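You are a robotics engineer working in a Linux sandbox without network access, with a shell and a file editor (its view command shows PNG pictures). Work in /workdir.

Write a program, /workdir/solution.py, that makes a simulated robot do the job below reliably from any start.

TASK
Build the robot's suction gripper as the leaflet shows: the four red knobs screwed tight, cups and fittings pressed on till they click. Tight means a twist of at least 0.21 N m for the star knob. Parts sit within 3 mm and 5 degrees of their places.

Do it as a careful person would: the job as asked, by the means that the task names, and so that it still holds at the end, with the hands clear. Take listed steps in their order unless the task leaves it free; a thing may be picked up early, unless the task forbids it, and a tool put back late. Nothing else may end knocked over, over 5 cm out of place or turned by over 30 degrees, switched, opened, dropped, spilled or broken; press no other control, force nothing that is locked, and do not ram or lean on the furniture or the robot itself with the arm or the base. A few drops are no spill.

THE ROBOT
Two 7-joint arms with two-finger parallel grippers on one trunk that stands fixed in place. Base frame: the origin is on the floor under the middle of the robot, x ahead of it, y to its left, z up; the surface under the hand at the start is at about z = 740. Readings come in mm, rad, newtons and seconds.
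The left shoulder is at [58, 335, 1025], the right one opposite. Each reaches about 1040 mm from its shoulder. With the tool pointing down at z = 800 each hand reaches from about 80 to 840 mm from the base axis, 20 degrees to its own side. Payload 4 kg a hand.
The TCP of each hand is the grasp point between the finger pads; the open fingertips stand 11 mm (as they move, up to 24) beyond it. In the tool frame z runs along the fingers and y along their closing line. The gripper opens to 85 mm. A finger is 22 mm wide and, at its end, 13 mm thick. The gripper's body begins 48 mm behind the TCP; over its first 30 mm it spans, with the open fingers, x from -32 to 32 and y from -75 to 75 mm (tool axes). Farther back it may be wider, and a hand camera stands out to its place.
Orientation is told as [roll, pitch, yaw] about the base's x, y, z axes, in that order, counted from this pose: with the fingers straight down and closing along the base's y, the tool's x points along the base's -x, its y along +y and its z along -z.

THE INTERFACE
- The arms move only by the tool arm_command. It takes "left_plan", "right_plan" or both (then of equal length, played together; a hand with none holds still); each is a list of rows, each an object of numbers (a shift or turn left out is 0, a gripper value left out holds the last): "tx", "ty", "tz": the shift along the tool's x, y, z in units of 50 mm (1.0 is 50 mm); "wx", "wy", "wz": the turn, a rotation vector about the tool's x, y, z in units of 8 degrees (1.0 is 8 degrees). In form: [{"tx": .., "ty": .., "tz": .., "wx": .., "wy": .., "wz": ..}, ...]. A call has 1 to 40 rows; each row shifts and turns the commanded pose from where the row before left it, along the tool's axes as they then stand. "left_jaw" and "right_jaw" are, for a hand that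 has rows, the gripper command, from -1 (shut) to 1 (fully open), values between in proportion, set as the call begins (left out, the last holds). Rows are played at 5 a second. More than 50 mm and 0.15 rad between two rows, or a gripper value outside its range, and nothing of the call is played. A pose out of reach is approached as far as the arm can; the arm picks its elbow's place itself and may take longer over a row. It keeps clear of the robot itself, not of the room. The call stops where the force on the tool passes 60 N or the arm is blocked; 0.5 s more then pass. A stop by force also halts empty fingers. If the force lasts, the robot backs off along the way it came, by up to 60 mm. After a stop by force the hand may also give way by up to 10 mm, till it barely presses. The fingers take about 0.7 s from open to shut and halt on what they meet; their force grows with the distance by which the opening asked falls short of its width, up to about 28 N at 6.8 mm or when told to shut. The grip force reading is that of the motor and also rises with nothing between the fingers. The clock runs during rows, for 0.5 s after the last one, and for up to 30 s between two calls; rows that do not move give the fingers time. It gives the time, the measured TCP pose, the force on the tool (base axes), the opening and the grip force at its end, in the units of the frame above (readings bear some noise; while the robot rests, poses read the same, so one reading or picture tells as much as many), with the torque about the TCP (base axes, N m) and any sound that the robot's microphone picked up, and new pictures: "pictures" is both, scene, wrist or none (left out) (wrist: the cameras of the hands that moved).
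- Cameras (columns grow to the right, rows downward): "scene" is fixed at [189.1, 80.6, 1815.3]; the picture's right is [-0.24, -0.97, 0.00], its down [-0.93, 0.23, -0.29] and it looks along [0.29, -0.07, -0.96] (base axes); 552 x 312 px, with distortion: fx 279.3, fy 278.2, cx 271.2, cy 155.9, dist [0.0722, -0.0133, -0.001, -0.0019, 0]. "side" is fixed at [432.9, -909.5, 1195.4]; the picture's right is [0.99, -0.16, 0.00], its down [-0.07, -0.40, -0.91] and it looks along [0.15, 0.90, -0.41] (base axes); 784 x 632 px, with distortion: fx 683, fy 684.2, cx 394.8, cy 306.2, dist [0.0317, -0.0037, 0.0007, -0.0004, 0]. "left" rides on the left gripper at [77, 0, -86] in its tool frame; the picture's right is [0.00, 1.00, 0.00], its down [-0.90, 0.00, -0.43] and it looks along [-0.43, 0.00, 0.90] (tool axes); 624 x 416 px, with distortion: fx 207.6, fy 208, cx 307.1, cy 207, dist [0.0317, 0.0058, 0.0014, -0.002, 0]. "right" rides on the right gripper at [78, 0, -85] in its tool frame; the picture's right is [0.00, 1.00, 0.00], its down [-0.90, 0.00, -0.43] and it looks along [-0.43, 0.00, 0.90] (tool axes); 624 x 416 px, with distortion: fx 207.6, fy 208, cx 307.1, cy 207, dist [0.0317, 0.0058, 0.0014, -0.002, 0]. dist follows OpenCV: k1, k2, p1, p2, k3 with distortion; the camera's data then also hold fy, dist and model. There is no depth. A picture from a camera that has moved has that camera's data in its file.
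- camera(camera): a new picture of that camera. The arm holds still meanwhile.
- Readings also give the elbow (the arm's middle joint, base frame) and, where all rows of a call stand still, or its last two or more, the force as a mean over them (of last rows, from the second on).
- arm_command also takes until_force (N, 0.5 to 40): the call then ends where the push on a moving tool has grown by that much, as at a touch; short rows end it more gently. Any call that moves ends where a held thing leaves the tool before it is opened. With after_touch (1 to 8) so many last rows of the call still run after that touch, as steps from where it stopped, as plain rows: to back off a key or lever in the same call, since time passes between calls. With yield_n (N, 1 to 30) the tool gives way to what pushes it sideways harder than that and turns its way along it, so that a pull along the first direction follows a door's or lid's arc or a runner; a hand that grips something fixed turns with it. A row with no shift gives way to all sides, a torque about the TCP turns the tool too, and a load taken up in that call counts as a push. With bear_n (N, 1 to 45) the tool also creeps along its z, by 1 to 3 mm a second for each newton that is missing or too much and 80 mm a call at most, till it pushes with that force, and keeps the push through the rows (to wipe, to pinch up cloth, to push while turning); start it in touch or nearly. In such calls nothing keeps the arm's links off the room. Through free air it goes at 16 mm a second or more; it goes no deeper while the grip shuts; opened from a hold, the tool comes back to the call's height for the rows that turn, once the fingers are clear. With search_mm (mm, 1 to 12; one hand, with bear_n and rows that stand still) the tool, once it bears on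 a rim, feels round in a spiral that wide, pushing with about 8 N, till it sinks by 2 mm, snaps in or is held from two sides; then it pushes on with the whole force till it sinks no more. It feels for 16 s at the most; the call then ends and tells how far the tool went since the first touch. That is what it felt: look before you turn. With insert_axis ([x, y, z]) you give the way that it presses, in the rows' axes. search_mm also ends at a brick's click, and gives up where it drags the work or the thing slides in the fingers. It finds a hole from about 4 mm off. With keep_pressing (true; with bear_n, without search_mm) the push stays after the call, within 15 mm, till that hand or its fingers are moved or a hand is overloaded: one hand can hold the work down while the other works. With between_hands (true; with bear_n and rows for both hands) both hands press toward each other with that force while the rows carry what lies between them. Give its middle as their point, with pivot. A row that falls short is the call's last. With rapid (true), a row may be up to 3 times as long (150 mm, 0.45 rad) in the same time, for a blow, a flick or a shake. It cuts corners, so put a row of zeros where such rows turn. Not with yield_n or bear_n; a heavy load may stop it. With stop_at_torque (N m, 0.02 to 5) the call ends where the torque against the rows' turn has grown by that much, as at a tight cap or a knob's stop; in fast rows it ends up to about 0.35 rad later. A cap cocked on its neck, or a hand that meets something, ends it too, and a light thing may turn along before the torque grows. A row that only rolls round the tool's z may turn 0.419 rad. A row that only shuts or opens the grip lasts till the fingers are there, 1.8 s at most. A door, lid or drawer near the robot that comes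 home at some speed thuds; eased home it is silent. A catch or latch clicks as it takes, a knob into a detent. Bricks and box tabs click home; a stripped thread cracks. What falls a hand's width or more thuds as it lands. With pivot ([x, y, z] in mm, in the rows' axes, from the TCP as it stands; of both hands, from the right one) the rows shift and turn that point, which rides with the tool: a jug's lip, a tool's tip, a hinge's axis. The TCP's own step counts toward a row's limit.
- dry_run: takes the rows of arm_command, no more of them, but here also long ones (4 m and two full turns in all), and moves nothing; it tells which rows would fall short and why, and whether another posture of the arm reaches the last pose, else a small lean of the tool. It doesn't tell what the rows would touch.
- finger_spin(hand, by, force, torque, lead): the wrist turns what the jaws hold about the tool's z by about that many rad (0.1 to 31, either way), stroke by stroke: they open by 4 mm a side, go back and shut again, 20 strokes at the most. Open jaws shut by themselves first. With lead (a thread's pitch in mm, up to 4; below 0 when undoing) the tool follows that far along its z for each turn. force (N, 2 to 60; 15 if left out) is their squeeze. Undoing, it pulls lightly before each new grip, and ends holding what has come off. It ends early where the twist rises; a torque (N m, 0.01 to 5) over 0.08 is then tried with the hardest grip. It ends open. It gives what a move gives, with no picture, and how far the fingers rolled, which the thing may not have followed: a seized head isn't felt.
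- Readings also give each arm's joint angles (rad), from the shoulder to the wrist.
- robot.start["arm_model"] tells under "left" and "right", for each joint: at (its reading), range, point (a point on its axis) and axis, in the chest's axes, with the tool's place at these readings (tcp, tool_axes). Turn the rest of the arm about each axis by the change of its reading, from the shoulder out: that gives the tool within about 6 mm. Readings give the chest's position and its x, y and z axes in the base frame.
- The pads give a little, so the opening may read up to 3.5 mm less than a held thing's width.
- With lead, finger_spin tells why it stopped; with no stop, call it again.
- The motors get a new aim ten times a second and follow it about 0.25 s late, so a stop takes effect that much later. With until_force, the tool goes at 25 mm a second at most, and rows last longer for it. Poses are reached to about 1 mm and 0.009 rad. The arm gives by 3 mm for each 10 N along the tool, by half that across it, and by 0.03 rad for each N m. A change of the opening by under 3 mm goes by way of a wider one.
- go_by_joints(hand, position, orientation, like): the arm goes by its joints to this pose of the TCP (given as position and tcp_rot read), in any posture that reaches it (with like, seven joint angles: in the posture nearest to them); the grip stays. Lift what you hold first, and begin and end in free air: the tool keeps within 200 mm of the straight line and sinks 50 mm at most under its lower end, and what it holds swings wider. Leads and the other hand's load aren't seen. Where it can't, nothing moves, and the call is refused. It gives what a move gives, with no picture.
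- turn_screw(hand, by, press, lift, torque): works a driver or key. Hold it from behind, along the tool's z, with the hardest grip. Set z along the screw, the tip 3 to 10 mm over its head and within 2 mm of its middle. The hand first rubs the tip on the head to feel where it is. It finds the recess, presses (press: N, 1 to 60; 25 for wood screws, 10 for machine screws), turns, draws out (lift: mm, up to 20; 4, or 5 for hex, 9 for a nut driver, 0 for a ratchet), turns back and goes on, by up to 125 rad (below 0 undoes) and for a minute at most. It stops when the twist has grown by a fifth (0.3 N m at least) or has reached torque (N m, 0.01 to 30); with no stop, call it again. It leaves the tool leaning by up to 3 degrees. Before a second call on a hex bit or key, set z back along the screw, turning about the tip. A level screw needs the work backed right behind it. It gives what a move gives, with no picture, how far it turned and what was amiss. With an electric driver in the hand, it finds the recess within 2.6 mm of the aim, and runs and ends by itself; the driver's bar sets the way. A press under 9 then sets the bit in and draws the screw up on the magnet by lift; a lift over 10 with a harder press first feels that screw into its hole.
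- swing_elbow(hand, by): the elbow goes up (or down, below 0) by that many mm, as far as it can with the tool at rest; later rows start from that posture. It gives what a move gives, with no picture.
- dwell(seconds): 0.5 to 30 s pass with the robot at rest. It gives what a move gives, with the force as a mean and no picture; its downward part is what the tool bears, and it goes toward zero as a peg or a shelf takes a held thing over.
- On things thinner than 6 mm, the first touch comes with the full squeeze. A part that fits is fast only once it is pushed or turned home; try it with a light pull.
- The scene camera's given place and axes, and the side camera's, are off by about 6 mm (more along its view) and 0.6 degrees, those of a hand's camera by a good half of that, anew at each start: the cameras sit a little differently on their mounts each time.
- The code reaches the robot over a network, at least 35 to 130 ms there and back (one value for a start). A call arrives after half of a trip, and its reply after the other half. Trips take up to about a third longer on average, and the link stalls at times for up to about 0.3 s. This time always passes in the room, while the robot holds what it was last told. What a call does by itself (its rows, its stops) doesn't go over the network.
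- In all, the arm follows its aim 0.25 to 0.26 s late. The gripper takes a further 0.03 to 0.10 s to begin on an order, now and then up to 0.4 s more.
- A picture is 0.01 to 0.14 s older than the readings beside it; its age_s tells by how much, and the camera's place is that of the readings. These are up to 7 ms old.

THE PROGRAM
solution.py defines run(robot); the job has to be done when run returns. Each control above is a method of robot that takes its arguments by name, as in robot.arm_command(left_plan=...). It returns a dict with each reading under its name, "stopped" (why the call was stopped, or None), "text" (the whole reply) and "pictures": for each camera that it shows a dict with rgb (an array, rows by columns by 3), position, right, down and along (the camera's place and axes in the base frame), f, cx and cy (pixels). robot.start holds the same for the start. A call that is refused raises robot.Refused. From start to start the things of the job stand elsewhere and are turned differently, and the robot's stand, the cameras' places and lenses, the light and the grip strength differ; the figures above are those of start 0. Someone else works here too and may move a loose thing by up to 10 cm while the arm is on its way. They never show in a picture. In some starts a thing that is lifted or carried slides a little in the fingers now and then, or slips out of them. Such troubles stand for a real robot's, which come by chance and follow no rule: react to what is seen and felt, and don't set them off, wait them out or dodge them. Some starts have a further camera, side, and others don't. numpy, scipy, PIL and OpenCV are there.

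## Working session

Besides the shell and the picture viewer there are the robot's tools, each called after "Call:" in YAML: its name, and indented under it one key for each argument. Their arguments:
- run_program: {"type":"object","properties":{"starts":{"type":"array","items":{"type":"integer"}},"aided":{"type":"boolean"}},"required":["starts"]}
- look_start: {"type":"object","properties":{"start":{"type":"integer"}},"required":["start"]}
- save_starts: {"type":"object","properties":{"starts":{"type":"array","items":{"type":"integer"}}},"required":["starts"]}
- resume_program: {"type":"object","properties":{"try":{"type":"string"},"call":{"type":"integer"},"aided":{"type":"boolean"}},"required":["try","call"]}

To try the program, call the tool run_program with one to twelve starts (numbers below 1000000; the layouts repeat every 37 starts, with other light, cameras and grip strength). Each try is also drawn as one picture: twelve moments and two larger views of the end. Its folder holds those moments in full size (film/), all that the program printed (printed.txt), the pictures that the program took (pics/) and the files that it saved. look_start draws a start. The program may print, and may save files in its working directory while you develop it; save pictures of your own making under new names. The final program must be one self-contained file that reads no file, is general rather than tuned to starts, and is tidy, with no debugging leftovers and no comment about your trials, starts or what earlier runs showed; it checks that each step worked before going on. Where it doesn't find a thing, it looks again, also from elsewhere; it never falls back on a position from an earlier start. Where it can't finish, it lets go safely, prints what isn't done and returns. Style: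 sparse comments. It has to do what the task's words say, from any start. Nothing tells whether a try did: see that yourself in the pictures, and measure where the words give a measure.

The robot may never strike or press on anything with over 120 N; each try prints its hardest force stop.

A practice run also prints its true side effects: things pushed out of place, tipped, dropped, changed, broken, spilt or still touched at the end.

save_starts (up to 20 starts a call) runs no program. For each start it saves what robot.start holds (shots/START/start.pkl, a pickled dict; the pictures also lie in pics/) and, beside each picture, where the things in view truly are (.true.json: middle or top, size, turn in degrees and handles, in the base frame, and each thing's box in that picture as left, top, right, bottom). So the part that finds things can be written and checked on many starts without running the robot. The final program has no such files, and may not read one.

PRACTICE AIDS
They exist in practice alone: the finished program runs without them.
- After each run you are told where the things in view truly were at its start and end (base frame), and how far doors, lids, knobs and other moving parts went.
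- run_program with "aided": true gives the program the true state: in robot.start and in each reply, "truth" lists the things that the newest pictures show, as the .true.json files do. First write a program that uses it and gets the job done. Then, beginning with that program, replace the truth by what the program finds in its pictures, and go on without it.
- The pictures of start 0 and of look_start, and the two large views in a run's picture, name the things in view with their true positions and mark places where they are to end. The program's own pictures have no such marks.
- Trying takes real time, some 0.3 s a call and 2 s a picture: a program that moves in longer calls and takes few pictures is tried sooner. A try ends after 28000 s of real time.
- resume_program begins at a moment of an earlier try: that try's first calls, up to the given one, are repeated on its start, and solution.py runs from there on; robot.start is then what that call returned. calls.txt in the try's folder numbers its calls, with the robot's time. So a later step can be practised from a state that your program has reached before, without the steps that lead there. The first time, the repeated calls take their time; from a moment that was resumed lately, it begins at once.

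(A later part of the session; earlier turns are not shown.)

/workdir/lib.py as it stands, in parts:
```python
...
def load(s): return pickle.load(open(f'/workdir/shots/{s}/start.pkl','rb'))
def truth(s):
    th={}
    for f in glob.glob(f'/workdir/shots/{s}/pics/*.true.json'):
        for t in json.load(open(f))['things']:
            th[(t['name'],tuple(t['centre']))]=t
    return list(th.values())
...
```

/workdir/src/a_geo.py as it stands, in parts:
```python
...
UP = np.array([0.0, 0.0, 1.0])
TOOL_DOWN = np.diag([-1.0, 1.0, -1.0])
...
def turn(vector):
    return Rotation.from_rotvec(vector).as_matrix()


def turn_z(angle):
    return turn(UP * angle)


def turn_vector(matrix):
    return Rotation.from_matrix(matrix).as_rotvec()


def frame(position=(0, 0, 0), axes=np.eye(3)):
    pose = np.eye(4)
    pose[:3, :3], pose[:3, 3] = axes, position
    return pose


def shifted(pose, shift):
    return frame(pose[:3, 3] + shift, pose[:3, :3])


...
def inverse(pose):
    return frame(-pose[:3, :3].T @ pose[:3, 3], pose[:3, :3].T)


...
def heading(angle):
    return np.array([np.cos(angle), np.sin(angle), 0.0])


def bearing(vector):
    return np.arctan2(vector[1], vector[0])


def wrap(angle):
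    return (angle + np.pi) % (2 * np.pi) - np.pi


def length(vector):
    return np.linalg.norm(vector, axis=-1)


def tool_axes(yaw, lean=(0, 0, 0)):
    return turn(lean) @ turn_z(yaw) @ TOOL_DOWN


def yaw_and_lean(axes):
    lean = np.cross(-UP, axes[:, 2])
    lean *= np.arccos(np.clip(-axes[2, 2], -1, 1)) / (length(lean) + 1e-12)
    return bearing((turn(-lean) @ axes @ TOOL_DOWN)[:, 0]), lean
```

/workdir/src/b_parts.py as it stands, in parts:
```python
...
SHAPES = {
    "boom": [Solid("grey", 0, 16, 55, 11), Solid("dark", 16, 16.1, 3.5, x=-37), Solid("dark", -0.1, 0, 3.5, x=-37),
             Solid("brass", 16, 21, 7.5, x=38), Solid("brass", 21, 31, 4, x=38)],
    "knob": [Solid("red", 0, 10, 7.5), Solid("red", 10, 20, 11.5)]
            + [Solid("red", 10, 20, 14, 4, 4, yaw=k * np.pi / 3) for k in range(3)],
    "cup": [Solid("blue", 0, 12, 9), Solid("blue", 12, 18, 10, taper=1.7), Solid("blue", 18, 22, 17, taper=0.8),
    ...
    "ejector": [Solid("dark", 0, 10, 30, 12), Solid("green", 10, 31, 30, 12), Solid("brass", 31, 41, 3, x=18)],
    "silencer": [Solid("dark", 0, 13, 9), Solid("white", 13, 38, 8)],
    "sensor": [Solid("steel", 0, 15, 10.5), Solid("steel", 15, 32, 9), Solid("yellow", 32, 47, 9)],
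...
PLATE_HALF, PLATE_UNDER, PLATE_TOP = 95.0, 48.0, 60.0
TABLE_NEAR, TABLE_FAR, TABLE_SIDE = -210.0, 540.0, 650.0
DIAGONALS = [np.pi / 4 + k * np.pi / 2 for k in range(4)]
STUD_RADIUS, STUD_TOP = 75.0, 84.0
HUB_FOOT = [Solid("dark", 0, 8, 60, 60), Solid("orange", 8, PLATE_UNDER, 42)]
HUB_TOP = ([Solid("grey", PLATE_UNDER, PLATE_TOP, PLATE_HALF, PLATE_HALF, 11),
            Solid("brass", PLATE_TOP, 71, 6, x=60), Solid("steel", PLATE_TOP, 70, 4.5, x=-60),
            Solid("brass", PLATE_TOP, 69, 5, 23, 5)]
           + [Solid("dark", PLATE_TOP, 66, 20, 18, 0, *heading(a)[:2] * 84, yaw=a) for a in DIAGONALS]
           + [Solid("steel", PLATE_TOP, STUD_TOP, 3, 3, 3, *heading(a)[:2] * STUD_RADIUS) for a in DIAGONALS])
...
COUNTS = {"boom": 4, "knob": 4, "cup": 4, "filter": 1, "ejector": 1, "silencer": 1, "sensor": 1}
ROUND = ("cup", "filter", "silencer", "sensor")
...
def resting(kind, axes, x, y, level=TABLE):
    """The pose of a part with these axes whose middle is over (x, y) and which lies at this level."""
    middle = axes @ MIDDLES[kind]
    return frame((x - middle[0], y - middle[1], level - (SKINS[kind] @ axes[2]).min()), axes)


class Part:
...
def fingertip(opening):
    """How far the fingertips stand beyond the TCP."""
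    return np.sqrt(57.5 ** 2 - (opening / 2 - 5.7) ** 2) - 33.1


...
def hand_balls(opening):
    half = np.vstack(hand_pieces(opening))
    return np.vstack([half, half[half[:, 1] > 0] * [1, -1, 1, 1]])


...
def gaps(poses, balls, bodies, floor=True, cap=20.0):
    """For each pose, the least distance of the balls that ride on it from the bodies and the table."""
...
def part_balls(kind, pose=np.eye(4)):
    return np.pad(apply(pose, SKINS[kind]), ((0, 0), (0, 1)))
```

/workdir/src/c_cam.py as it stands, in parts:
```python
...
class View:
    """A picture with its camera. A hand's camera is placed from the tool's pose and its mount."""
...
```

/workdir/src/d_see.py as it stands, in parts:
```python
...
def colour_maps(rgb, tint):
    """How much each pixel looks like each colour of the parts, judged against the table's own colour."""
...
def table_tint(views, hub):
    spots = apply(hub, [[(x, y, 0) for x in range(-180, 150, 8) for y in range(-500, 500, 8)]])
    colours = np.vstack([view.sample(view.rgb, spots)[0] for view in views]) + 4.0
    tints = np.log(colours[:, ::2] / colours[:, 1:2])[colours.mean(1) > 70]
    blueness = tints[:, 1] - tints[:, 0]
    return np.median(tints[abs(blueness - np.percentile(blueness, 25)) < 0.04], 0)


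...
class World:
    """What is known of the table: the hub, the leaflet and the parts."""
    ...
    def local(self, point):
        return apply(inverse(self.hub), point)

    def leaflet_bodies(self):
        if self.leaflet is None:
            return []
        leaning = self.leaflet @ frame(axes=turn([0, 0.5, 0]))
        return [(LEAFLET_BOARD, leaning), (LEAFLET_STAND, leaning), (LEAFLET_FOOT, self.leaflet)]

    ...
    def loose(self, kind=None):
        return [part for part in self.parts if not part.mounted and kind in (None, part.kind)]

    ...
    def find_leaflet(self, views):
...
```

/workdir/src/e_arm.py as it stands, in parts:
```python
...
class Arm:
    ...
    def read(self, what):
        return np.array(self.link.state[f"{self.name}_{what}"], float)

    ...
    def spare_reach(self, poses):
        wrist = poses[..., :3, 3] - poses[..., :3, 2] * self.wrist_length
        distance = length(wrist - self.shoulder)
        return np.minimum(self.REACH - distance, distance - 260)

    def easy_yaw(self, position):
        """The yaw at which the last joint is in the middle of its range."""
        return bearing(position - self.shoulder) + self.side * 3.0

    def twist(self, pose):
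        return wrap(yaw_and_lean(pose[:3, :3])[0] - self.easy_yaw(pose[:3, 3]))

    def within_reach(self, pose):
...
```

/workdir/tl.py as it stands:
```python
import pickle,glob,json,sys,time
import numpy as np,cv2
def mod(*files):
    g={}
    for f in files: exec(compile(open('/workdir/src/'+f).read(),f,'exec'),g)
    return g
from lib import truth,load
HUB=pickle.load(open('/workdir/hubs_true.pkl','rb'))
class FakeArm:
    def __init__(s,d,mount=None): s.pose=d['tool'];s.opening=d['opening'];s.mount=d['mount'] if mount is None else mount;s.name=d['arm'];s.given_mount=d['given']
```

```bash
cd /workdir; cat > src/f_plan.py <<'E'


# ---------------------------------------------------------------- planning

Grip = namedtuple("Grip", "width height depth low high")
Plan = namedtuple("Plan", "cost arm part hold opening place way_out")

# Width, the height at which the pads meet the part, how far behind the fingertips, and the heights that may be held.
GRIPS = {"boom": Grip(22, 13, 5, 4, 13), "knob": Grip(27, 15, 7, 12, 19), "cup": Grip(39.5, 29, 18, 29, 30),
         "filter": Grip(28, 21, 12, 4, 40), "ejector": Grip(24, 21, 10, 5, 27), "silencer": Grip(17, 27, 12, 4, 36),
         "sensor": Grip(19, 32, 13, 4, 45)}
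ALONG = {"boom": (-27, -8, 12), "ejector": (0, -14, 14)}
MOST_TWIST, STROKE = 2.45, 4 * np.pi / 3
YAWS = np.array([frame(axes=turn_z(k * np.pi / 12)) for k in range(24)])


class Slot:
    """Where a part belongs: on the hub or on another slot's part. It first touches entry mm higher."""

    def __init__(self, kind, base, position, entry, yaw=0.0):
        self.kind, self.base, self.entry, self.part = kind, base, entry, None
        self.offset = frame(position, turn_z(yaw))

    @property
    def pose(self):
        base = self.base
        if isinstance(base, Slot):
            base = base.part.pose if base.part else base.pose
        return base @ self.offset

    def bodies(self):
        return [(solid, self.pose) for solid in SHAPES[self.kind]]


def leaflet_steps(hub):
    booms = [Slot("boom", hub, heading(a) * (STUD_RADIUS + 37) + UP * PLATE_TOP, 24, a) for a in DIAGONALS]
    knobs = [Slot("knob", hub, heading(a) * STUD_RADIUS + UP * 82, 2) for a in DIAGONALS]
    cups = [Slot("cup", boom, (38, 0, 21), 10) for boom in booms]
    ejector = Slot("ejector", hub, (0, 0, PLATE_TOP), 9, -np.pi / 2)
    return booms + knobs + cups + [Slot("filter", hub, (60, 0, PLATE_TOP), 11), ejector,
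                                   Slot("silencer", ejector, (18, 0, 31), 10), Slot("sensor", hub, (-60, 0, PLATE_TOP), 10)]


def make_holds(kind, azimuth, pitch, roll, along, height, side, depth):
    """Poses of the tool in a part's frame; the pads meet the part at (along, 0, height)."""
    azimuth, pitch, roll, along, height, side, depth = np.broadcast_arrays(azimuth, pitch, roll, along, height, side, depth)
    holds = np.tile(np.eye(4), (len(azimuth), 1, 1))
    holds[:, :3, :3] = Rotation.from_euler("ZYZ", np.stack([azimuth, pitch, roll], 1)).as_matrix() @ TOOL_DOWN
    holds[:, :3, 3] = (np.stack([along, 0 * along, height], 1) - holds[:, :3, 0] * side[:, None]
                       - holds[:, :3, 2] * (fingertip(GRIPS[kind].width) - depth)[:, None])
    return holds


def swept_hand(kind, opening):
    return np.vstack([hand_balls(opening), hand_balls(GRIPS[kind].width)])


def least_gap(poses, ways, balls, bodies, cap=8.0):
    """The least gap over each pose shifted by each of the ways."""
    moved = np.repeat(np.reshape(poses, (-1, 1, 4, 4)), np.shape(ways)[-2], 1)
    moved[..., :3, 3] += ways
    return gaps(moved, balls, bodies, cap=cap).reshape(len(moved), -1).min(1)


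def strain(arm, poses, wanted_twist=0.0):
    """How awkward poses are for an arm; infinite where it cannot take them."""
    spare, twist = arm.spare_reach(poses), arm.twist(poses)
    cost = 0.25 * (twist - wanted_twist) ** 2 + np.clip(1 - spare / 25, 0, 1) * 2
    return np.where((spare > 0) & (abs(twist) < MOST_TWIST), cost, np.inf)


RISE = UP * np.array([0, 10, 20, 32, 45, 60, 80])[:, None]


def direct_plans(part, slot, arms, bodies):
    """Ways to take an upright part from above straight to its slot, the best first."""
    kind, grip = part.kind, GRIPS[part.kind]
    if not part.upright or least_gap(part.pose, RISE[1:], part_balls(kind), bodies)[0] < 2.5:
        return []
    opening = grip.width + 14
    balls, symmetric = swept_hand(kind, opening), kind not in ALONG
    azimuths = np.linspace(0, 2 * np.pi, 24 if kind in ROUND else 6 if symmetric else 2, endpoint=False)
    plans = []
    for pitch, along in itertools.product([0] if kind == "knob" else [0, -0.2, 0.2, -0.4, 0.4, -0.6, 0.6], ALONG.get(kind, [0])):
        if plans and min(plan.cost for plan in plans) < 2.5 + 6 * abs(pitch):
            break
        holds = make_holds(kind, azimuths, pitch, 0.0, along, grip.height, 0.0, grip.depth)
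        places = slot.pose @ (YAWS @ holds[0] if symmetric else holds)
        costs = []
        for poses, wanted in ((part.pose @ holds, 0.0), (places, STROKE / 2 * (kind == "knob"))):
            cost = np.array([strain(arm, poses, wanted) for arm in arms])
            usable = np.isfinite(cost).any(0)
            if usable.any():
                gap = least_gap(poses[usable], RISE, balls, bodies)
                cost[:, usable] += np.where(gap > 2.5, np.maximum(7 - gap, 0) * 0.5, np.inf)
            costs.append(cost)
        for arm, pick, place in zip(arms, *costs):
            for i in np.argsort(pick)[:4]:
                j = place.argmin() if symmetric else i
                cost = pick[i] + place[j] + 6 * abs(pitch) + 0.6 * (along != ALONG.get(kind, [0])[0])
                if np.isfinite(cost):
                    plans.append(Plan(cost, arm, part, holds[i], opening, places[j] @ inverse(holds[i]), UP * 40))
    return sorted(plans, key=lambda plan: plan.cost)


def any_holds(part, arm, bodies, rest, random):
    """Searches all tilts of the hand for holds that get a part out of a tight place and let it be set down with axes rest."""
    kind, grip = part.kind, GRIPS[part.kind]
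    opening, radius, symmetric = grip.width + 9, grip.width / 2, kind not in ALONG
    balls = swept_hand(kind, opening)
    reach, roll, along = (radius * 0.45, 0.7, 0) if symmetric else (0, 0, 45 if kind == "boom" else 20)
    low = np.array([-np.pi, -np.pi, -roll, -along, grip.low, -9 - reach, 2 - reach])
    high = np.array([np.pi, np.pi, roll, along, grip.high, 9 + reach, 26])
    resting_pose = resting(kind, rest, 0, 0)

    def holds_of(x):
        return make_holds(kind, x[:, 0] if symmetric else np.round(x[:, 0] / np.pi) * np.pi, *x[:, 1:].T)

    def rate(x):
        holds = holds_of(x)
        poses = part.pose @ holds
        tilt = np.arcsin(abs(holds[:, 2, 1]))
        spread = radius * np.sin(tilt)[:, None] * abs(holds[:, 2, [0, 2]]) / np.cos(tilt)[:, None]
        over = np.stack([abs(x[:, 5]) - 10, 1.5 - x[:, 6]], 1) + spread
        slant = np.hypot(tilt, np.arcsin(np.minimum(length(np.maximum(over, 0)) / radius, 1)))
        score = (np.minimum(arm.spare_reach(poses) - 4, 0) * 0.3 + np.minimum(MOST_TWIST - abs(arm.twist(poses)), 0) * 10
                 - 1.2 * (slant / 0.35) ** 2 - 0.1 * np.maximum(over + 6, 0).sum(1) - 0.5 * (1 + poses[:, 2, 2])
                 - 0.01 * abs(x[:, 3]) - 20 * np.maximum(poses[:, 2, 2] + 0.25, 0))
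        gap = np.full(len(x), -30.0)
        hopeful = np.argsort(-score)[:max(len(x) // 6, 150)]
        back = -poses[hopeful, None, :3, 2] * np.array([0, 12, 30])[:, None]
        gap[hopeful] = np.minimum(least_gap(poses[hopeful], back, balls, bodies, 4.0),
                                  gaps(resting_pose @ holds[hopeful], balls, [], cap=4.0))
        return score + gap * np.where(gap < 2, 2, 1) - 2 * (gap >= 2) * -1 - 2, gap

    x = random.uniform(low, high, (5000, 7))
    score, _ = rate(x)
    found, taken = [], []
    for start in x[np.argsort(-score)]:
        axes = holds_of(start[None])[0, :3, :3]
        if len(taken) == 5:
            break
        if any(length(turn_vector(axes.T @ other)) < 0.7 for other in taken):
            continue
        taken.append(axes)
        elite, size = start[None], np.array([0.3, 0.2, 0.25, 10, 5, 5, 5])
        for _ in range(12):
            trial = elite[random.integers(len(elite), size=120)] + random.normal(size=(120, 7)) * size
            trial[:, 2:] = np.clip(trial[:, 2:], low[2:], high[2:])
            trial = np.vstack([elite, trial])
            score, gap = rate(trial)
            order = np.argsort(-score)
            elite, size = trial[order[:8]], size * 0.78
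        if gap[order[0]] > 0 and score[order[0]] > -8:
            hold = holds_of(elite[:1])[0]
            way = way_out(part, hold, arm, bodies)
            if way is not None:
                found.append(Plan(-score[order[0]], arm, part, hold, opening, resting_pose, way))
    return found


def way_out(part, hold, arm, bodies):
    """The shift that takes a held part to where it can be lifted."""
    balls = np.vstack([hand_balls(GRIPS[part.kind].width), part_balls(part.kind, inverse(hold))])
    tool = shifted(part.pose @ hold, UP * 2.5)
    best, least = None, min(gaps(tool, balls, bodies)[0], 2.0) - 0.8
    for far in (0, 20, 35, 50, 70, 100):
        for way in [heading(a) * far for a in np.arange(24) * np.pi / 12][:24 if far else 1]:
            if arm.spare_reach(shifted(tool, way + UP * 30)) > -4 and least_gap(tool, np.linspace(0 * way, way, 12), balls, bodies)[0] > least:
                gap = least_gap(tool, way + RISE[2:], balls, bodies, 12.0)[0]
                if gap > (8 if far else 3) and (best is None or gap > best[0]):
                    best = gap, way + UP * 2.5
        if best:
            return best[1]
    return None
E
python - <<'E'
s=open('/workdir/src/e_arm.py').read()
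s=s.replace('''        return bearing(position - self.shoulder) + self.side * 3.0

    def twist(self, pose):
        return wrap(yaw_and_lean(pose[:3, :3])[0] - self.easy_yaw(pose[:3, 3]))
''','''        return bearing(position - self.shoulder) + self.side * 3.0

    def twist(self, poses):
        return wrap(yaw_of(poses) - self.easy_yaw(poses[..., :3, 3]))
''')
open('/workdir/src/e_arm.py','w').write(s)
s=open('/workdir/src/a_geo.py').read()
s=s.replace('''    return np.arctan2(vector[1], vector[0])''','''    return np.arctan2(vector[..., 1], vector[..., 0])''')
s=s.replace('''def yaw_and_lean(axes):
    lean = np.cross(-UP, axes[:, 2])
    lean *= np.arccos(np.clip(-axes[2, 2], -1, 1)) / (length(lean) + 1e-12)
    return bearing((turn(-lean) @ axes @ TOOL_DOWN)[:, 0]), lean
''','''def yaw_of(axes):
    return np.arctan2(-axes[..., 1, 0] - axes[..., 0, 1], axes[..., 1, 1] - axes[..., 0, 0])


def yaw_and_lean(axes):
    lean = np.cross(-UP, axes[:, 2])
    return yaw_of(axes), lean * np.arccos(np.clip(-axes[2, 2], -1, 1)) / (length(lean) + 1e-12)
''')
open('/workdir/src/a_geo.py','w').write(s)
E
cat > f2.py <<'E'
from tl import *
globals().update(mod('a_geo.py','b_parts.py','c_cam.py','d_see.py','e_arm.py','f_plan.py'))
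np.set_printoptions(suppress=True,precision=1,linewidth=200)
y,l=yaw_and_lean(tool_axes(2.2,[.5,.7,0]));assert abs(y-2.2)<1e-6 and abs(l[1]-.7)<1e-6
class L: pass
def world(s):
    st=load(s);lk=L();lk.state=st;arms=[Arm(lk,n) for n in('left','right')]
    h=HUB[s];w=World(frame((h[0],h[1],740),turn_z(h[2])))
    for t in truth(s):
        k=[k for k in COUNTS if k in t['name']]
        if k: w.parts.append(Part(k[0],resting(k[0],turn_z(np.radians(t['yaw'])),*t['centre'][:2])))
    V=[View(p) for n,p in st['pictures'].items() if n=='scene']
    for v in V:
        v.maps=colour_maps(v.rgb,table_tint(V,w.hub));v.hand=np.zeros(v.rgb.shape[:2])
    w.find_leaflet(V)
    return w,arms
if __name__=='__main__':
  for s in map(int,sys.argv[1:]):
    w,arms=world(s);slots=leaflet_steps(w.hub);t0=time.time()
    print(s,HUB[s][:2],len(w.parts),'leaflet',w.leaflet is not None and w.local(w.leaflet[:3,3])[:2],[round(a.spare_reach(frame(w.hub[:3,3]+UP*130,TOOL_DOWN))) for a in arms],end=' ')
    waiting=list(w.parts);built=[(so,w.hub) for so in HUB_TOP+HUB_FOOT]+w.leaflet_bodies();out=[];bl=[]
    for sl in slots:
        opts=sorted([p for p in waiting if p.kind==sl.kind],key=lambda p:length(p.middle-sl.pose[:3,3]))
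        for p in opts:
            pl=direct_plans(p,sl,arms,built+[b for q in waiting if q is not p for b in q.bodies()])
            if pl: out.append('%s%.0f'%(pl[0].arm.name[0],pl[0].cost));break
        else:
            if not opts: out.append('?');continue
            p=opts[0];bl.append(p);out.append('X')
        waiting.remove(p);built+=sl.bodies()
    print(' '.join(out),'%.1fs'%(time.time()-t0))
    for p in bl:
        t0=time.time();rng=np.random.default_rng(0)
        P=sorted([q for a in arms for q in any_holds(p,a,w.bodies(p),np.eye(3),rng)],key=lambda q:q.cost);tag=''
        if not P or P[0].cost>1:
            P2=sorted([q for a in arms for q in any_holds(p,a,[(so,w.hub) for so in HUB_TOP+HUB_FOOT]+w.leaflet_bodies(),np.eye(3),rng)],key=lambda q:q.cost)
            tag='free:%s'%(round(P2[0].cost,1) if P2 else None)
        if P:
            q=P[0];T=p.pose@q.hold
            print('    ',p.kind,w.local(p.middle)[:2].round(),len(P),'cost %.1f'%q.cost,q.arm.name[0],'lean %.0f tilt %.0f spare %.0f gap %.1f'%(np.degrees(np.arccos(-T[2,2])),np.degrees(np.arcsin(abs(T[2,1]))),q.arm.spare_reach(T),gaps(T,swept_hand(p.kind,q.opening),w.bodies(p))[0]),'out',q.way_out[:2].round(),tag,'%.0fs'%(time.time()-t0))
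        else: print('    ',p.kind,w.local(p.middle)[:2].round(),'NONE',tag)
E
export OMP_NUM_THREADS=1 OPENBLAS_NUM_THREADS=1; time python f2.py 0 2 16
```

```text
0 [510.   0.] 16 leaflet False [143, 144] l1 l1 l2 l1 l1 l0 X X r2 r0 r2 r0 r0 X r0 r0 0.9s
     knob [113.  20.] 10 cost -4.0 l lean 0 tilt 0 spare 75 gap 4.9 out [0. 0.]  12s
     knob [-51. 135.] 10 cost -4.0 r lean 0 tilt 0 spare 108 gap 4.6 out [0. 0.]  12s
     ejector [-105.  -87.] 10 cost -3.8 l lean 34 tilt 0 spare 93 gap 3.9 out [-10. -17.]  14s
2 [ 560. -100.] 16 leaflet False [47, 149] r4 r1 l2 l7 X X X X r1 r0 r0 r0 r0 X r0 r0 1.1s
     knob [ 81. 130.] 10 cost -4.0 r lean 0 tilt 0 spare 36 gap 6.3 out [0. 0.]  11s
     knob [-115.   71.] 10 cost -4.0 r lean 0 tilt 0 spare 231 gap 7.4 out [0. 0.]  12s
     knob [-105.   -1.] 10 cost -4.0 r lean 6 tilt 0 spare 174 gap 3.9 out [-17.  10.]  15s
     knob [ 81. -62.] 3 cost -3.3 r lean 67 tilt 2 spare 85 gap 4.0 out [-71. -71.]  21s
     ejector [ -95. -148.] 10 cost -4.0 r lean 0 tilt 0 spare 161 gap 11.7 out [0. 0.]  7s
16 [ 610. -100.] 16 leaflet [265. -20.] [9, 106] r3 r9 l2 X X l0 l1 X r1 r0 r0 X r2 r4 r0 r0 0.7s
     boom [146.  83.] 9 cost -4.0 l lean 11 tilt 0 spare 5 gap 4.1 out [0. 0.]  8s
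     knob [188.   3.] 10 cost -4.0 r lean 10 tilt 0 spare 4 gap 4.4 out [0. 0.]  14s
     knob [ 121. -108.] 10 cost -4.0 r lean 0 tilt 0 spare 37 gap 7.7 out [0. 0.]  15s
     cup [85.  5.] NONE free:None
real	2m54.904s
user	2m45.825s
sys	0m5.597s
```

```bash
cd /workdir; python - <<'E'
s=open('src/f_plan.py').read()
s=s.replace("        if len(taken) == 5:\n","        if len(taken) == 5 or sum(plan.cost < -3.3 for plan in found) == 2:\n")
s=s.replace("return score + gap * np.where(gap < 2, 2, 1) - 2 * (gap >= 2) * -1 - 2, gap","return score + gap + np.minimum(gap - 2, 0), gap")
open('src/f_plan.py','w').write(s)
s=open('src/b_parts.py').read()
s=s.replace("DIAGONALS = [np.pi / 4 + k * np.pi / 2 for k in range(4)]","DIAGONALS = np.radians([45, -45, 135, -135])")
open('src/b_parts.py','w').write(s)
s=open('f2.py').read()
s=s.replace("    w.find_leaflet(V)\n","    w.find_leaflet(V)\n    if w.leaflet is None: w.leaflet=w.hub@frame((max(230,max(w.local(p.middle)[0] for p in w.parts)+45),0,0))\n")
s=s.replace("        if P:\n","        if P and P[0].cost<-3.5 and (p.pose@P[0].hold)[2,2]<-.8: print('    ',p.kind,'easy');continue\n        if P:\n")
open('f2.py','w').write(s)
E
export OMP_NUM_THREADS=1 OPENBLAS_NUM_THREADS=1; (python f2.py $(seq 0 2 36) > o1.txt &  python f2.py $(seq 1 2 35) > o2.txt; wait); cat o1.txt o2.txt | tr '\n' '~' | sed 's/~     \([a-z]*\) easy/ +\1/g' | tr '~' '\n' | sed 's/ leaflet//; s/ 16 \[/ [/'
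```

```text
0 [510.   0.] [253.   0.] [143, 144] l1 l2 l1 l2 l1 l0 X X r2 r2 r0 r0 r0 X r0 r0 1.3s +knob +knob +ejector
2 [ 560. -100.] [230.   0.] [47, 149] r4 r2 l1 l2 X X X X r1 r0 r0 r0 r0 X r0 r0 0.7s +knob
     knob [ 81. -62.] 3 cost -3.3 r lean 67 tilt 2 spare 85 gap 4.0 out [-71. -71.]  17s +knob +knob +ejector
4 [610. -50.] [ 285. -105.] [39, 85] l3 r2 l1 X l2 X X X r2 r0 r0 r0 r0 r4 l2 r2 1.3s
     boom [179.  36.] 10 cost -2.4 r lean 48 tilt 0 spare 1 gap 4.0 out [0. 0.]  11s +knob +knob
     knob [95. 42.] 3 cost 2.2 l lean 68 tilt 1 spare 52 gap 1.5 out [35. 35.] free:0.9 33s
6 [510.   0.] [255.   0.] [144, 143] l1 r2 l2 X l0 l0 l0 X l0 r0 r0 X r1 r4 r0 r0 1.5s +boom +knob
     cup [-44. -85.] 6 cost -3.7 r lean 70 tilt 1 spare 93 gap 4.1 out [ 13. -48.]  12s
8 [560.   0.] [225. -80.] [103, 104] l2 l3 l2 l1 l0 l0 l0 X r4 r0 r0 X r0 r3 r3 r0 0.8s
     knob [-86.  -5.] 4 cost -3.8 l lean 47 tilt 0 spare 131 gap 4.2 out [-35.   0.]  5s +cup
10 [610. -50.] [265.   0.] [38, 85] l2 r2 l1 l6 l0 X l0 X l2 r0 r0 r0 r1 r3 X r0 0.6s +knob +knob +silencer
12 [560. -50.] [320.  95.] [76, 128] l1 l3 l1 X l0 r0 l0 l1 l1 r2 r0 r0 r2 r3 r0 r0 0.7s +boom
14 [510.   0.] [242.   0.] [143, 144] l1 r2 l1 l2 r1 l0 l0 l0 l1 r3 X X X r4 X r0 1.6s +cup +cup +filter +silencer
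16 [ 610. -100.] [265. -20.] [9, 106] r3 l7 r9 X X X l0 l1 r1 r0 r0 X r2 r4 r0 r0 1.8s +boom +knob +knob
     cup [85.  5.] NONE free:None
18 [ 560. -150.] [339.   0.] [14, 168] r1 r2 l1 X l1 r0 l0 X r0 r0 r0 X r0 X r2 r0 0.6s +boom +knob +cup +ejector
20 [510.   0.] [305.  75.] [144, 144] l1 l1 l1 l1 r2 r0 l0 l0 l0 r0 r0 r0 r0 l3 X r0 0.5s +silencer
22 [510.   0.] [ 305. -115.] [144, 142] l2 l2 l1 X r0 l0 X X r2 r0 r0 X r1 r3 r1 r0 0.8s +boom
     knob [81. -3.] NONE free:None +knob
     cup [-56. -84.] 5 cost -3.7 r lean 62 tilt 1 spare 157 gap 4.1 out [-25. -43.]  21s
24 [410. 100.] [ 270. -110.] [182, 147] l6 l1 l3 l2 l0 l0 l0 X l0 r0 r0 r0 l2 l3 r0 l0 1.5s +knob
26 [510.  50.] [235.  30.] [169, 114] l1 l1 l2 l3 l0 l0 l0 X l0 r0 r2 X X r3 r0 r0 1.0s +knob
     cup [-88. -29.] 4 cost -3.8 l lean 54 tilt 0 spare 83 gap 4.1 out [-35.   0.]  9s +filter
28 [560. -50.] [254.   0.] [76, 130] l3 r2 r9 l1 r0 l2 X X l0 r0 r0 X r0 r4 r0 r0 1.0s +knob +knob +cup
30 [610.   0.] [258.   0.] [61, 62] l2 r2 l9 l6 l0 r0 l0 X l2 r1 r0 r0 r2 r4 r0 r0 0.6s +knob
32 [610. -50.] [190.  10.] [37, 85] l2 l8 l1 l1 l2 r0 l1 X r3 r0 r0 r0 r0 X r4 r0 1.3s +knob +ejector
34 [460. -50.] [210. -50.] [150, 210] r1 l3 l1 l2 l2 l0 l1 l0 r2 r0 l0 r0 r0 r3 X r0 1.2s +silencer
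36 [560. 100.] [245.   0.] [155, 45] l2 l1 l1 l1 l2 l0 l0 X l2 r0 X X l0 r4 l1 r0 1.2s +knob
     cup [60. 90.] 2 cost -3.8 l lean 50 tilt 0 spare 145 gap 4.0 out [ 0. 35.]  13s +cup
1 [410. 400.] [324.   0.] [127, -99] l1 l1 l1 l1 l0 l0 X X l0 l0 l0 X l0 l3 X X 1.9s +knob +knob +cup +silencer +sensor
3 [510.  50.] [250. -65.] [169, 115] l2 l1 l1 l1 l0 l0 X X l0 r5 r0 r0 r0 r3 r0 X 1.2s +knob +knob +sensor
5 [410.   0.] [282.   0.] [217, 217] r1 l2 r1 l1 r0 X X X l0 l0 l0 X r0 r4 l0 r0 0.9s +knob +knob +knob
     cup [ 76. -79.] 2 cost -3.8 r lean 53 tilt 1 spare 133 gap 4.2 out [ 13. -48.]  14s
7 [610.   0.] [215. -70.] [62, 62] l2 l5 l1 l5 l1 r0 X X r4 r3 r0 r0 r1 r3 r0 r0 1.8s +knob +knob
9 [460. 150.] [305.  20.] [205, 79] l2 l1 l1 l1 l0 X X X l0 r0 l0 r0 r0 l3 l0 r0 1.3s +knob +knob +knob
11 [ 510. -100.] [230.   0.] [81, 193] l2 l6 r2 l2 r0 l1 r0 X r0 r0 r0 X r0 r3 r0 r0 0.8s +knob
     cup [-71.  58.] 6 cost -3.2 l lean 67 tilt 1 spare 122 gap 4.0 out [  0. 100.]  25s
13 [610.   0.] [270. -15.] [62, 61] l2 l9 l1 X l0 r0 l0 l0 r2 r1 X X r1 r6 r0 r0 1.3s
     boom [-57. 118.] 6 cost -3.3 l lean 64 tilt 0 spare 113 gap 4.0 out [-9. 34.]  9s +cup +cup
15 [610. -50.] [300. -25.] [37, 85] l6 l6 l1 l4 l0 r0 X X l1 r0 r0 X r0 r4 r0 r0 1.5s +knob +knob +cup
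17 [610.  50.] [ 280. -150.] [88, 37] l1 l3 l1 l2 l0 X X X l1 r2 X X l0 r3 r0 r3 0.8s +knob +knob +knob
     cup [-79. -60.] 4 cost -3.7 l lean 68 tilt 0 spare 148 gap 4.2 out [-50.   0.]  11s
     cup [72. 43.] NONE free:None
19 [ 610. -100.] [261.   0.] [8, 105] l5 X l5 l2 r1 r0 l0 X r1 r0 r0 r0 r0 r4 r0 X 3.1s
     boom [136.  45.] 5 cost -3.3 l lean 63 tilt 0 spare 27 gap 4.0 out [0. 0.]  14s +knob +sensor
21 [610.   0.] [235.  10.] [62, 63] l1 l5 l1 X l2 X l0 X l2 r1 X X r0 r4 l0 r0 1.5s
     boom [165.  77.] 9 cost -2.5 r lean 25 tilt 0 spare 4 gap 4.0 out [0. 0.]  11s +knob +knob
     cup [-73. -56.] 5 cost 0.6 l lean 49 tilt 7 spare 219 gap 2.7 out [  -0. -100.]  26s
     cup [93.  8.] NONE free:1.0
23 [510.   0.] [280.  65.] [142, 143] l2 l1 l1 l2 l0 r0 l0 l0 l0 r0 X X r0 r4 r0 l0 0.8s
     cup [-7. 93.] 4 cost -3.9 l lean 43 tilt 0 spare 189 gap 4.3 out [ 0. 35.]  9s
     cup [ -9. -86.] 6 cost -3.7 r lean 55 tilt 0 spare 185 gap 4.1 out [ 25. -43.]  15s
25 [ 560. -100.] [280.  90.] [46, 149] l1 l6 r1 l2 l0 X X X r1 r0 X X r0 r4 r0 r0 3.0s
     knob [97. 59.] 9 cost -3.5 l lean 67 tilt 3 spare 12 gap 4.0 out [25. 43.]  17s +knob +knob +cup +cup
27 [410. 100.] [ 300. -145.] [190, 146] l1 l1 l2 l1 l0 l0 l0 l0 l2 l0 r0 X r0 X l0 r0 1.0s +cup
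     ejector [-120.   -4.] NONE free:None
29 [410.   0.] [230.   0.] [217, 217] l2 l1 l2 X l0 l0 l0 X l0 r0 r0 l0 l1 r4 l0 X 1.1s +boom +knob
     sensor [-69. -81.] 5 cost -2.9 r lean 59 tilt 0 spare 7 gap 4.4 out [-48.  13.]  23s
31 [610.   0.] [265.   5.] [63, 62] l1 l4 l1 l1 l0 r0 r0 l0 l1 r1 r0 r0 r1 X r0 r0 1.0s +ejector
33 [ 535. -468.] [265.  70.] [-217, 207] r2 r3 r10 X r0 r0 r0 X r3 r0 r0 r0 r0 r3 r0 r0 0.9s
     boom [239. 416.] NONE free:None +knob
35 [ 560. -150.] [200. 105.] [14, 178] r1 l6 l1 X r0 r0 r0 l1 r0 r0 r0 X X r4 X r0 1.4s
     boom [-83. 132.] 4 cost -3.6 r lean 65 tilt 0 spare 25 gap 4.1 out [-5. 19.]  4s +cup +filter
     silencer [ 69. -39.] NONE free:None
```

```bash
cd /workdir; cat > f3.py <<'E'
from f2 import *
CASES={4:('knob',95,42),16:('cup',85,5),17:('cup',72,43),21:('cup',93,8),22:('knob',81,-3),35:('silencer',69,-39)}
def cem(rate,low,high,rng,n=6000,starts=4):
    x=rng.uniform(low,high,(n,len(low)));sc=rate(x)[0];best=None;taken=[]
    for st in x[np.argsort(-sc)]:
        if len(taken)==starts: break
        if any(length((st-t)[:3])<.6 for t in taken): continue
        taken.append(st);el=st[None];size=(high-low)*.12;size[:2]=np.minimum(size[:2],.3)
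        for _ in range(16):
            t=np.vstack([el,np.clip(el[rng.integers(len(el),size=120)]+rng.normal(size=(120,len(low)))*size,low,high)])
            s,g=rate(t);o=np.argsort(-s);el=t[o[:8]];size*=.82
        if best is None or s[o[0]]>best[0]: best=(s[o[0]],g[o[0]],el[0])
    return best
for s in map(int,sys.argv[1:]):
    k,px,py=CASES[s];w,arms=world(s);p=min(w.loose(k),key=lambda p:length(w.local(p.middle)[:2]-[px,py]))
    fixed=[(so,w.hub) for so in HUB_TOP+HUB_FOOT]+w.leaflet_bodies();g=GRIPS[k];rng=np.random.default_rng(0)
    for arm in arms:
        # A: one open finger behind the part
        balls=hand_balls(85)
        def poses(x):
            R=Rotation.from_euler('ZYZ',x[:,:3]).as_matrix()@TOOL_DOWN
            sg=-np.sign(R[:,0,1]);n=-R[:,:,1]*sg[:,None];n[:,2]=0;n/=length(n)[:,None]
            c=p.pose[:3,3]+UP*x[:,3:4]-n*(g.width/2+3)
            T=np.tile(np.eye(4),(len(x),1,1));T[:,:3,:3]=R
            T[:,:3,3]=c-R[:,:,0]*x[:,4:5]-R[:,:,1]*(sg*42.5)[:,None]-R[:,:,2]*(fingertip(85)-x[:,5:6]);return T,n
        def rate(x):
            T,n=poses(x);E=T.copy();E[:,:3,3]+=n*12
            sc=np.minimum(arm.spare_reach(E),0)*.3+np.minimum(2.5-abs(arm.twist(T)),0)*10+3*n[:,0]-2*abs(T[:,2,1])
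            h=np.argsort(-sc)[:max(150,len(x)//5)];gp=np.full(len(x),-40.)
            gp[h]=np.minimum(least_gap(T[h],-T[h,None,:3,2]*np.array([0,20])[:,None],balls,fixed,4.),gaps(T[h],balls,p.bodies())+1.5)
            return sc+gp,gp
        b=cem(rate,np.array([-3.3,-1.4,-.8,g.low,-11,0]),np.array([3.3,1.4,.8,g.high,11,20]),rng);T,n=poses(b[2][None]);T=T[0]
        print(s,k,arm.name,'finger: score %.1f gap %.1f spare %.0f lean %.0f tilt %.0f'%(b[0],b[1],arm.spare_reach(T),np.degrees(np.arccos(-T[2,2])),np.degrees(np.arcsin(T[2,1]))),n[0],b[2][3:],end=' | ')
        # B: boom held at one end, its side behind the part
        def bposes(x):
            H=make_holds('boom',np.pi,x[:,1],0.,-44.,13.,0.,7.)
            B=np.tile(np.eye(4),(len(x),1,1));B[:,:3,:3]=Rotation.from_euler('z',x[:,:1]).as_matrix()
            n=B[:,:3,1]*np.sign(B[:,0,1])[:,None]
            B[:,:3,3]=p.pose[:3,3]+UP*x[:,2:3]-n*(g.width/2+3+11)-B[:,:3,0]*x[:,3:4];return B,B@H,n
        hb=hand_balls(22);bb=part_balls('boom')
        def rate(x):
            B,T,n=bposes(x);E=T.copy();E[:,:3,3]+=n*12
            sc=np.minimum(arm.spare_reach(E),0)*.3+np.minimum(2.5-abs(arm.twist(T)),0)*10+3*n[:,0]-abs(x[:,1])*.5-.1*np.maximum(x[:,3]-48,0)
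            h=np.argsort(-sc)[:max(150,len(x)//5)];gp=np.full(len(x),-40.)
            gp[h]=np.minimum(gaps(T[h],hb,fixed,cap=4.),gaps(B[h],bb,fixed,cap=4.))
            return sc+gp,gp
        b=cem(rate,np.array([-3.3,-1.1,3,35]),np.array([3.3,1.1,14,57]),rng,3000,3);B,T,n=bposes(b[2][None]);T=T[0]
        print('boom: score %.1f gap %.1f spare %.0f'%(b[0],b[1],arm.spare_reach(T)),n[0],b[2][1:],flush=True)
E
export OMP_NUM_THREADS=1 OPENBLAS_NUM_THREADS=1; (python f3.py 4 16 17 > o1.txt &  python f3.py 21 22 35 > o2.txt; wait); cat o1.txt o2.txt
python - <<'E'
from f2 import *
for s,k in((27,'ejector'),(33,'boom')):
    w,arms=world(s)
    for p in w.loose(k): print(s,p.middle,np.degrees(bearing(p.pose[:3,0])),arms[1].shoulder)
E
```

```text
4 knob left finger: score 4.5 gap 2.5 spare 13 lean 80 tilt -29 [ 1.  -0.2  0. ] [16.9 -5.7  0. ] | boom: score 7.0 gap 4.0 spare 56 [ 1. -0.  0.] [ 0.  12.5 43.1]
4 knob right finger: score -4.3 gap -7.2 spare 11 lean 9 tilt -1 [ 1.  -0.2  0. ] [18.2 -2.1  1.7] | boom: score 6.9 gap 4.0 spare 11 [1. 0. 0.] [-0.2 12.2 35.1]
16 cup left finger: score -4.7 gap -7.6 spare 11 lean 20 tilt -0 [1.  0.1 0. ] [30.   3.7  7.1] | boom: score 6.3 gap 4.0 spare 12 [ 0.9 -0.3  0. ] [ 0.2 12.7 52.5]
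16 cup right finger: score -3.5 gap -6.5 spare 21 lean 0 tilt 0 [ 1.  -0.1  0. ] [30.  10.1 15. ] | boom: score 6.3 gap 4.0 spare 11 [ 0.8  0.6 -0. ] [ 0.2 12.9 48. ]
17 cup left finger: score 3.7 gap 1.5 spare 13 lean 80 tilt -23 [ 1.  -0.2  0. ] [29.4  4.5  0. ] | boom: score 7.0 gap 4.0 spare 113 [ 1. -0.  0.] [ 0.  12.  47.9]
17 cup right finger: score -4.6 gap -7.6 spare 11 lean 19 tilt -0 [ 1. -0.  0.] [29.3 -1.8  3.3] | boom: score 6.8 gap 4.0 spare 10 [ 1. -0.  0.] [-0.4 12.2 47.7]
21 cup left finger: score -3.9 gap -6.8 spare 10 lean 5 tilt -0 [1.  0.3 0. ] [29.5 10.6 13.2] | boom: score 6.8 gap 4.0 spare 41 [ 0.9 -0.3  0. ] [ 0.  12.3 48. ]
21 cup right finger: score -4.2 gap -7.0 spare 9 lean 7 tilt 1 [ 0.9 -0.3  0. ] [29.3 -4.3 14.1] | boom: score 6.5 gap 4.0 spare 32 [ 1.   0.2 -0. ] [ 0.8 12.  48. ]
22 knob left finger: score 1.6 gap -0.1 spare 12 lean 74 tilt -23 [ 0.8 -0.6  0. ] [12.8  0.5  0.3] | boom: score 6.3 gap 4.0 spare 84 [ 0.8 -0.5  0. ] [ 0.4 12.  48. ]
22 knob right finger: score -3.6 gap -6.5 spare 73 lean 0 tilt -0 [1.  0.2 0. ] [17.9  6.5  2.9] | boom: score 6.5 gap 4.0 spare 108 [ 0.9  0.5 -0. ] [ 0.3 12.2 48. ]
35 silencer left finger: score -2.9 gap -5.9 spare 16 lean 22 tilt 0 [1.  0.1 0. ] [36.   1.1  0.3] | boom: score 4.5 gap 4.0 spare -5 [ 0.2  1.  -0. ] [-0.4 12.5 35. ]
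35 silencer right finger: score -2.8 gap -5.8 spare 110 lean 0 tilt 0 [ 1.  -0.1  0. ] [34.7 -5.5  0.4] | boom: score 7.0 gap 4.0 spare 178 [ 1. -0. -0.] [ 0.  12.7 45.9]
27 [290.   96.  760.5] 86.0 [  59.4 -335.4 1024.8]
33 [ 669.  -195.   749.4] -101.0 [  58.  -335.1 1024.7]
33 [ 823.  -110.   749.4] -38.0 [  58.  -335.1 1024.7]
33 [ 803.  -276.   749.4] -146.0 [  58.  -335.1 1024.7]
33 [ 998.  -343.   749.4] 129.0 [  58.  -335.1 1024.7]
```

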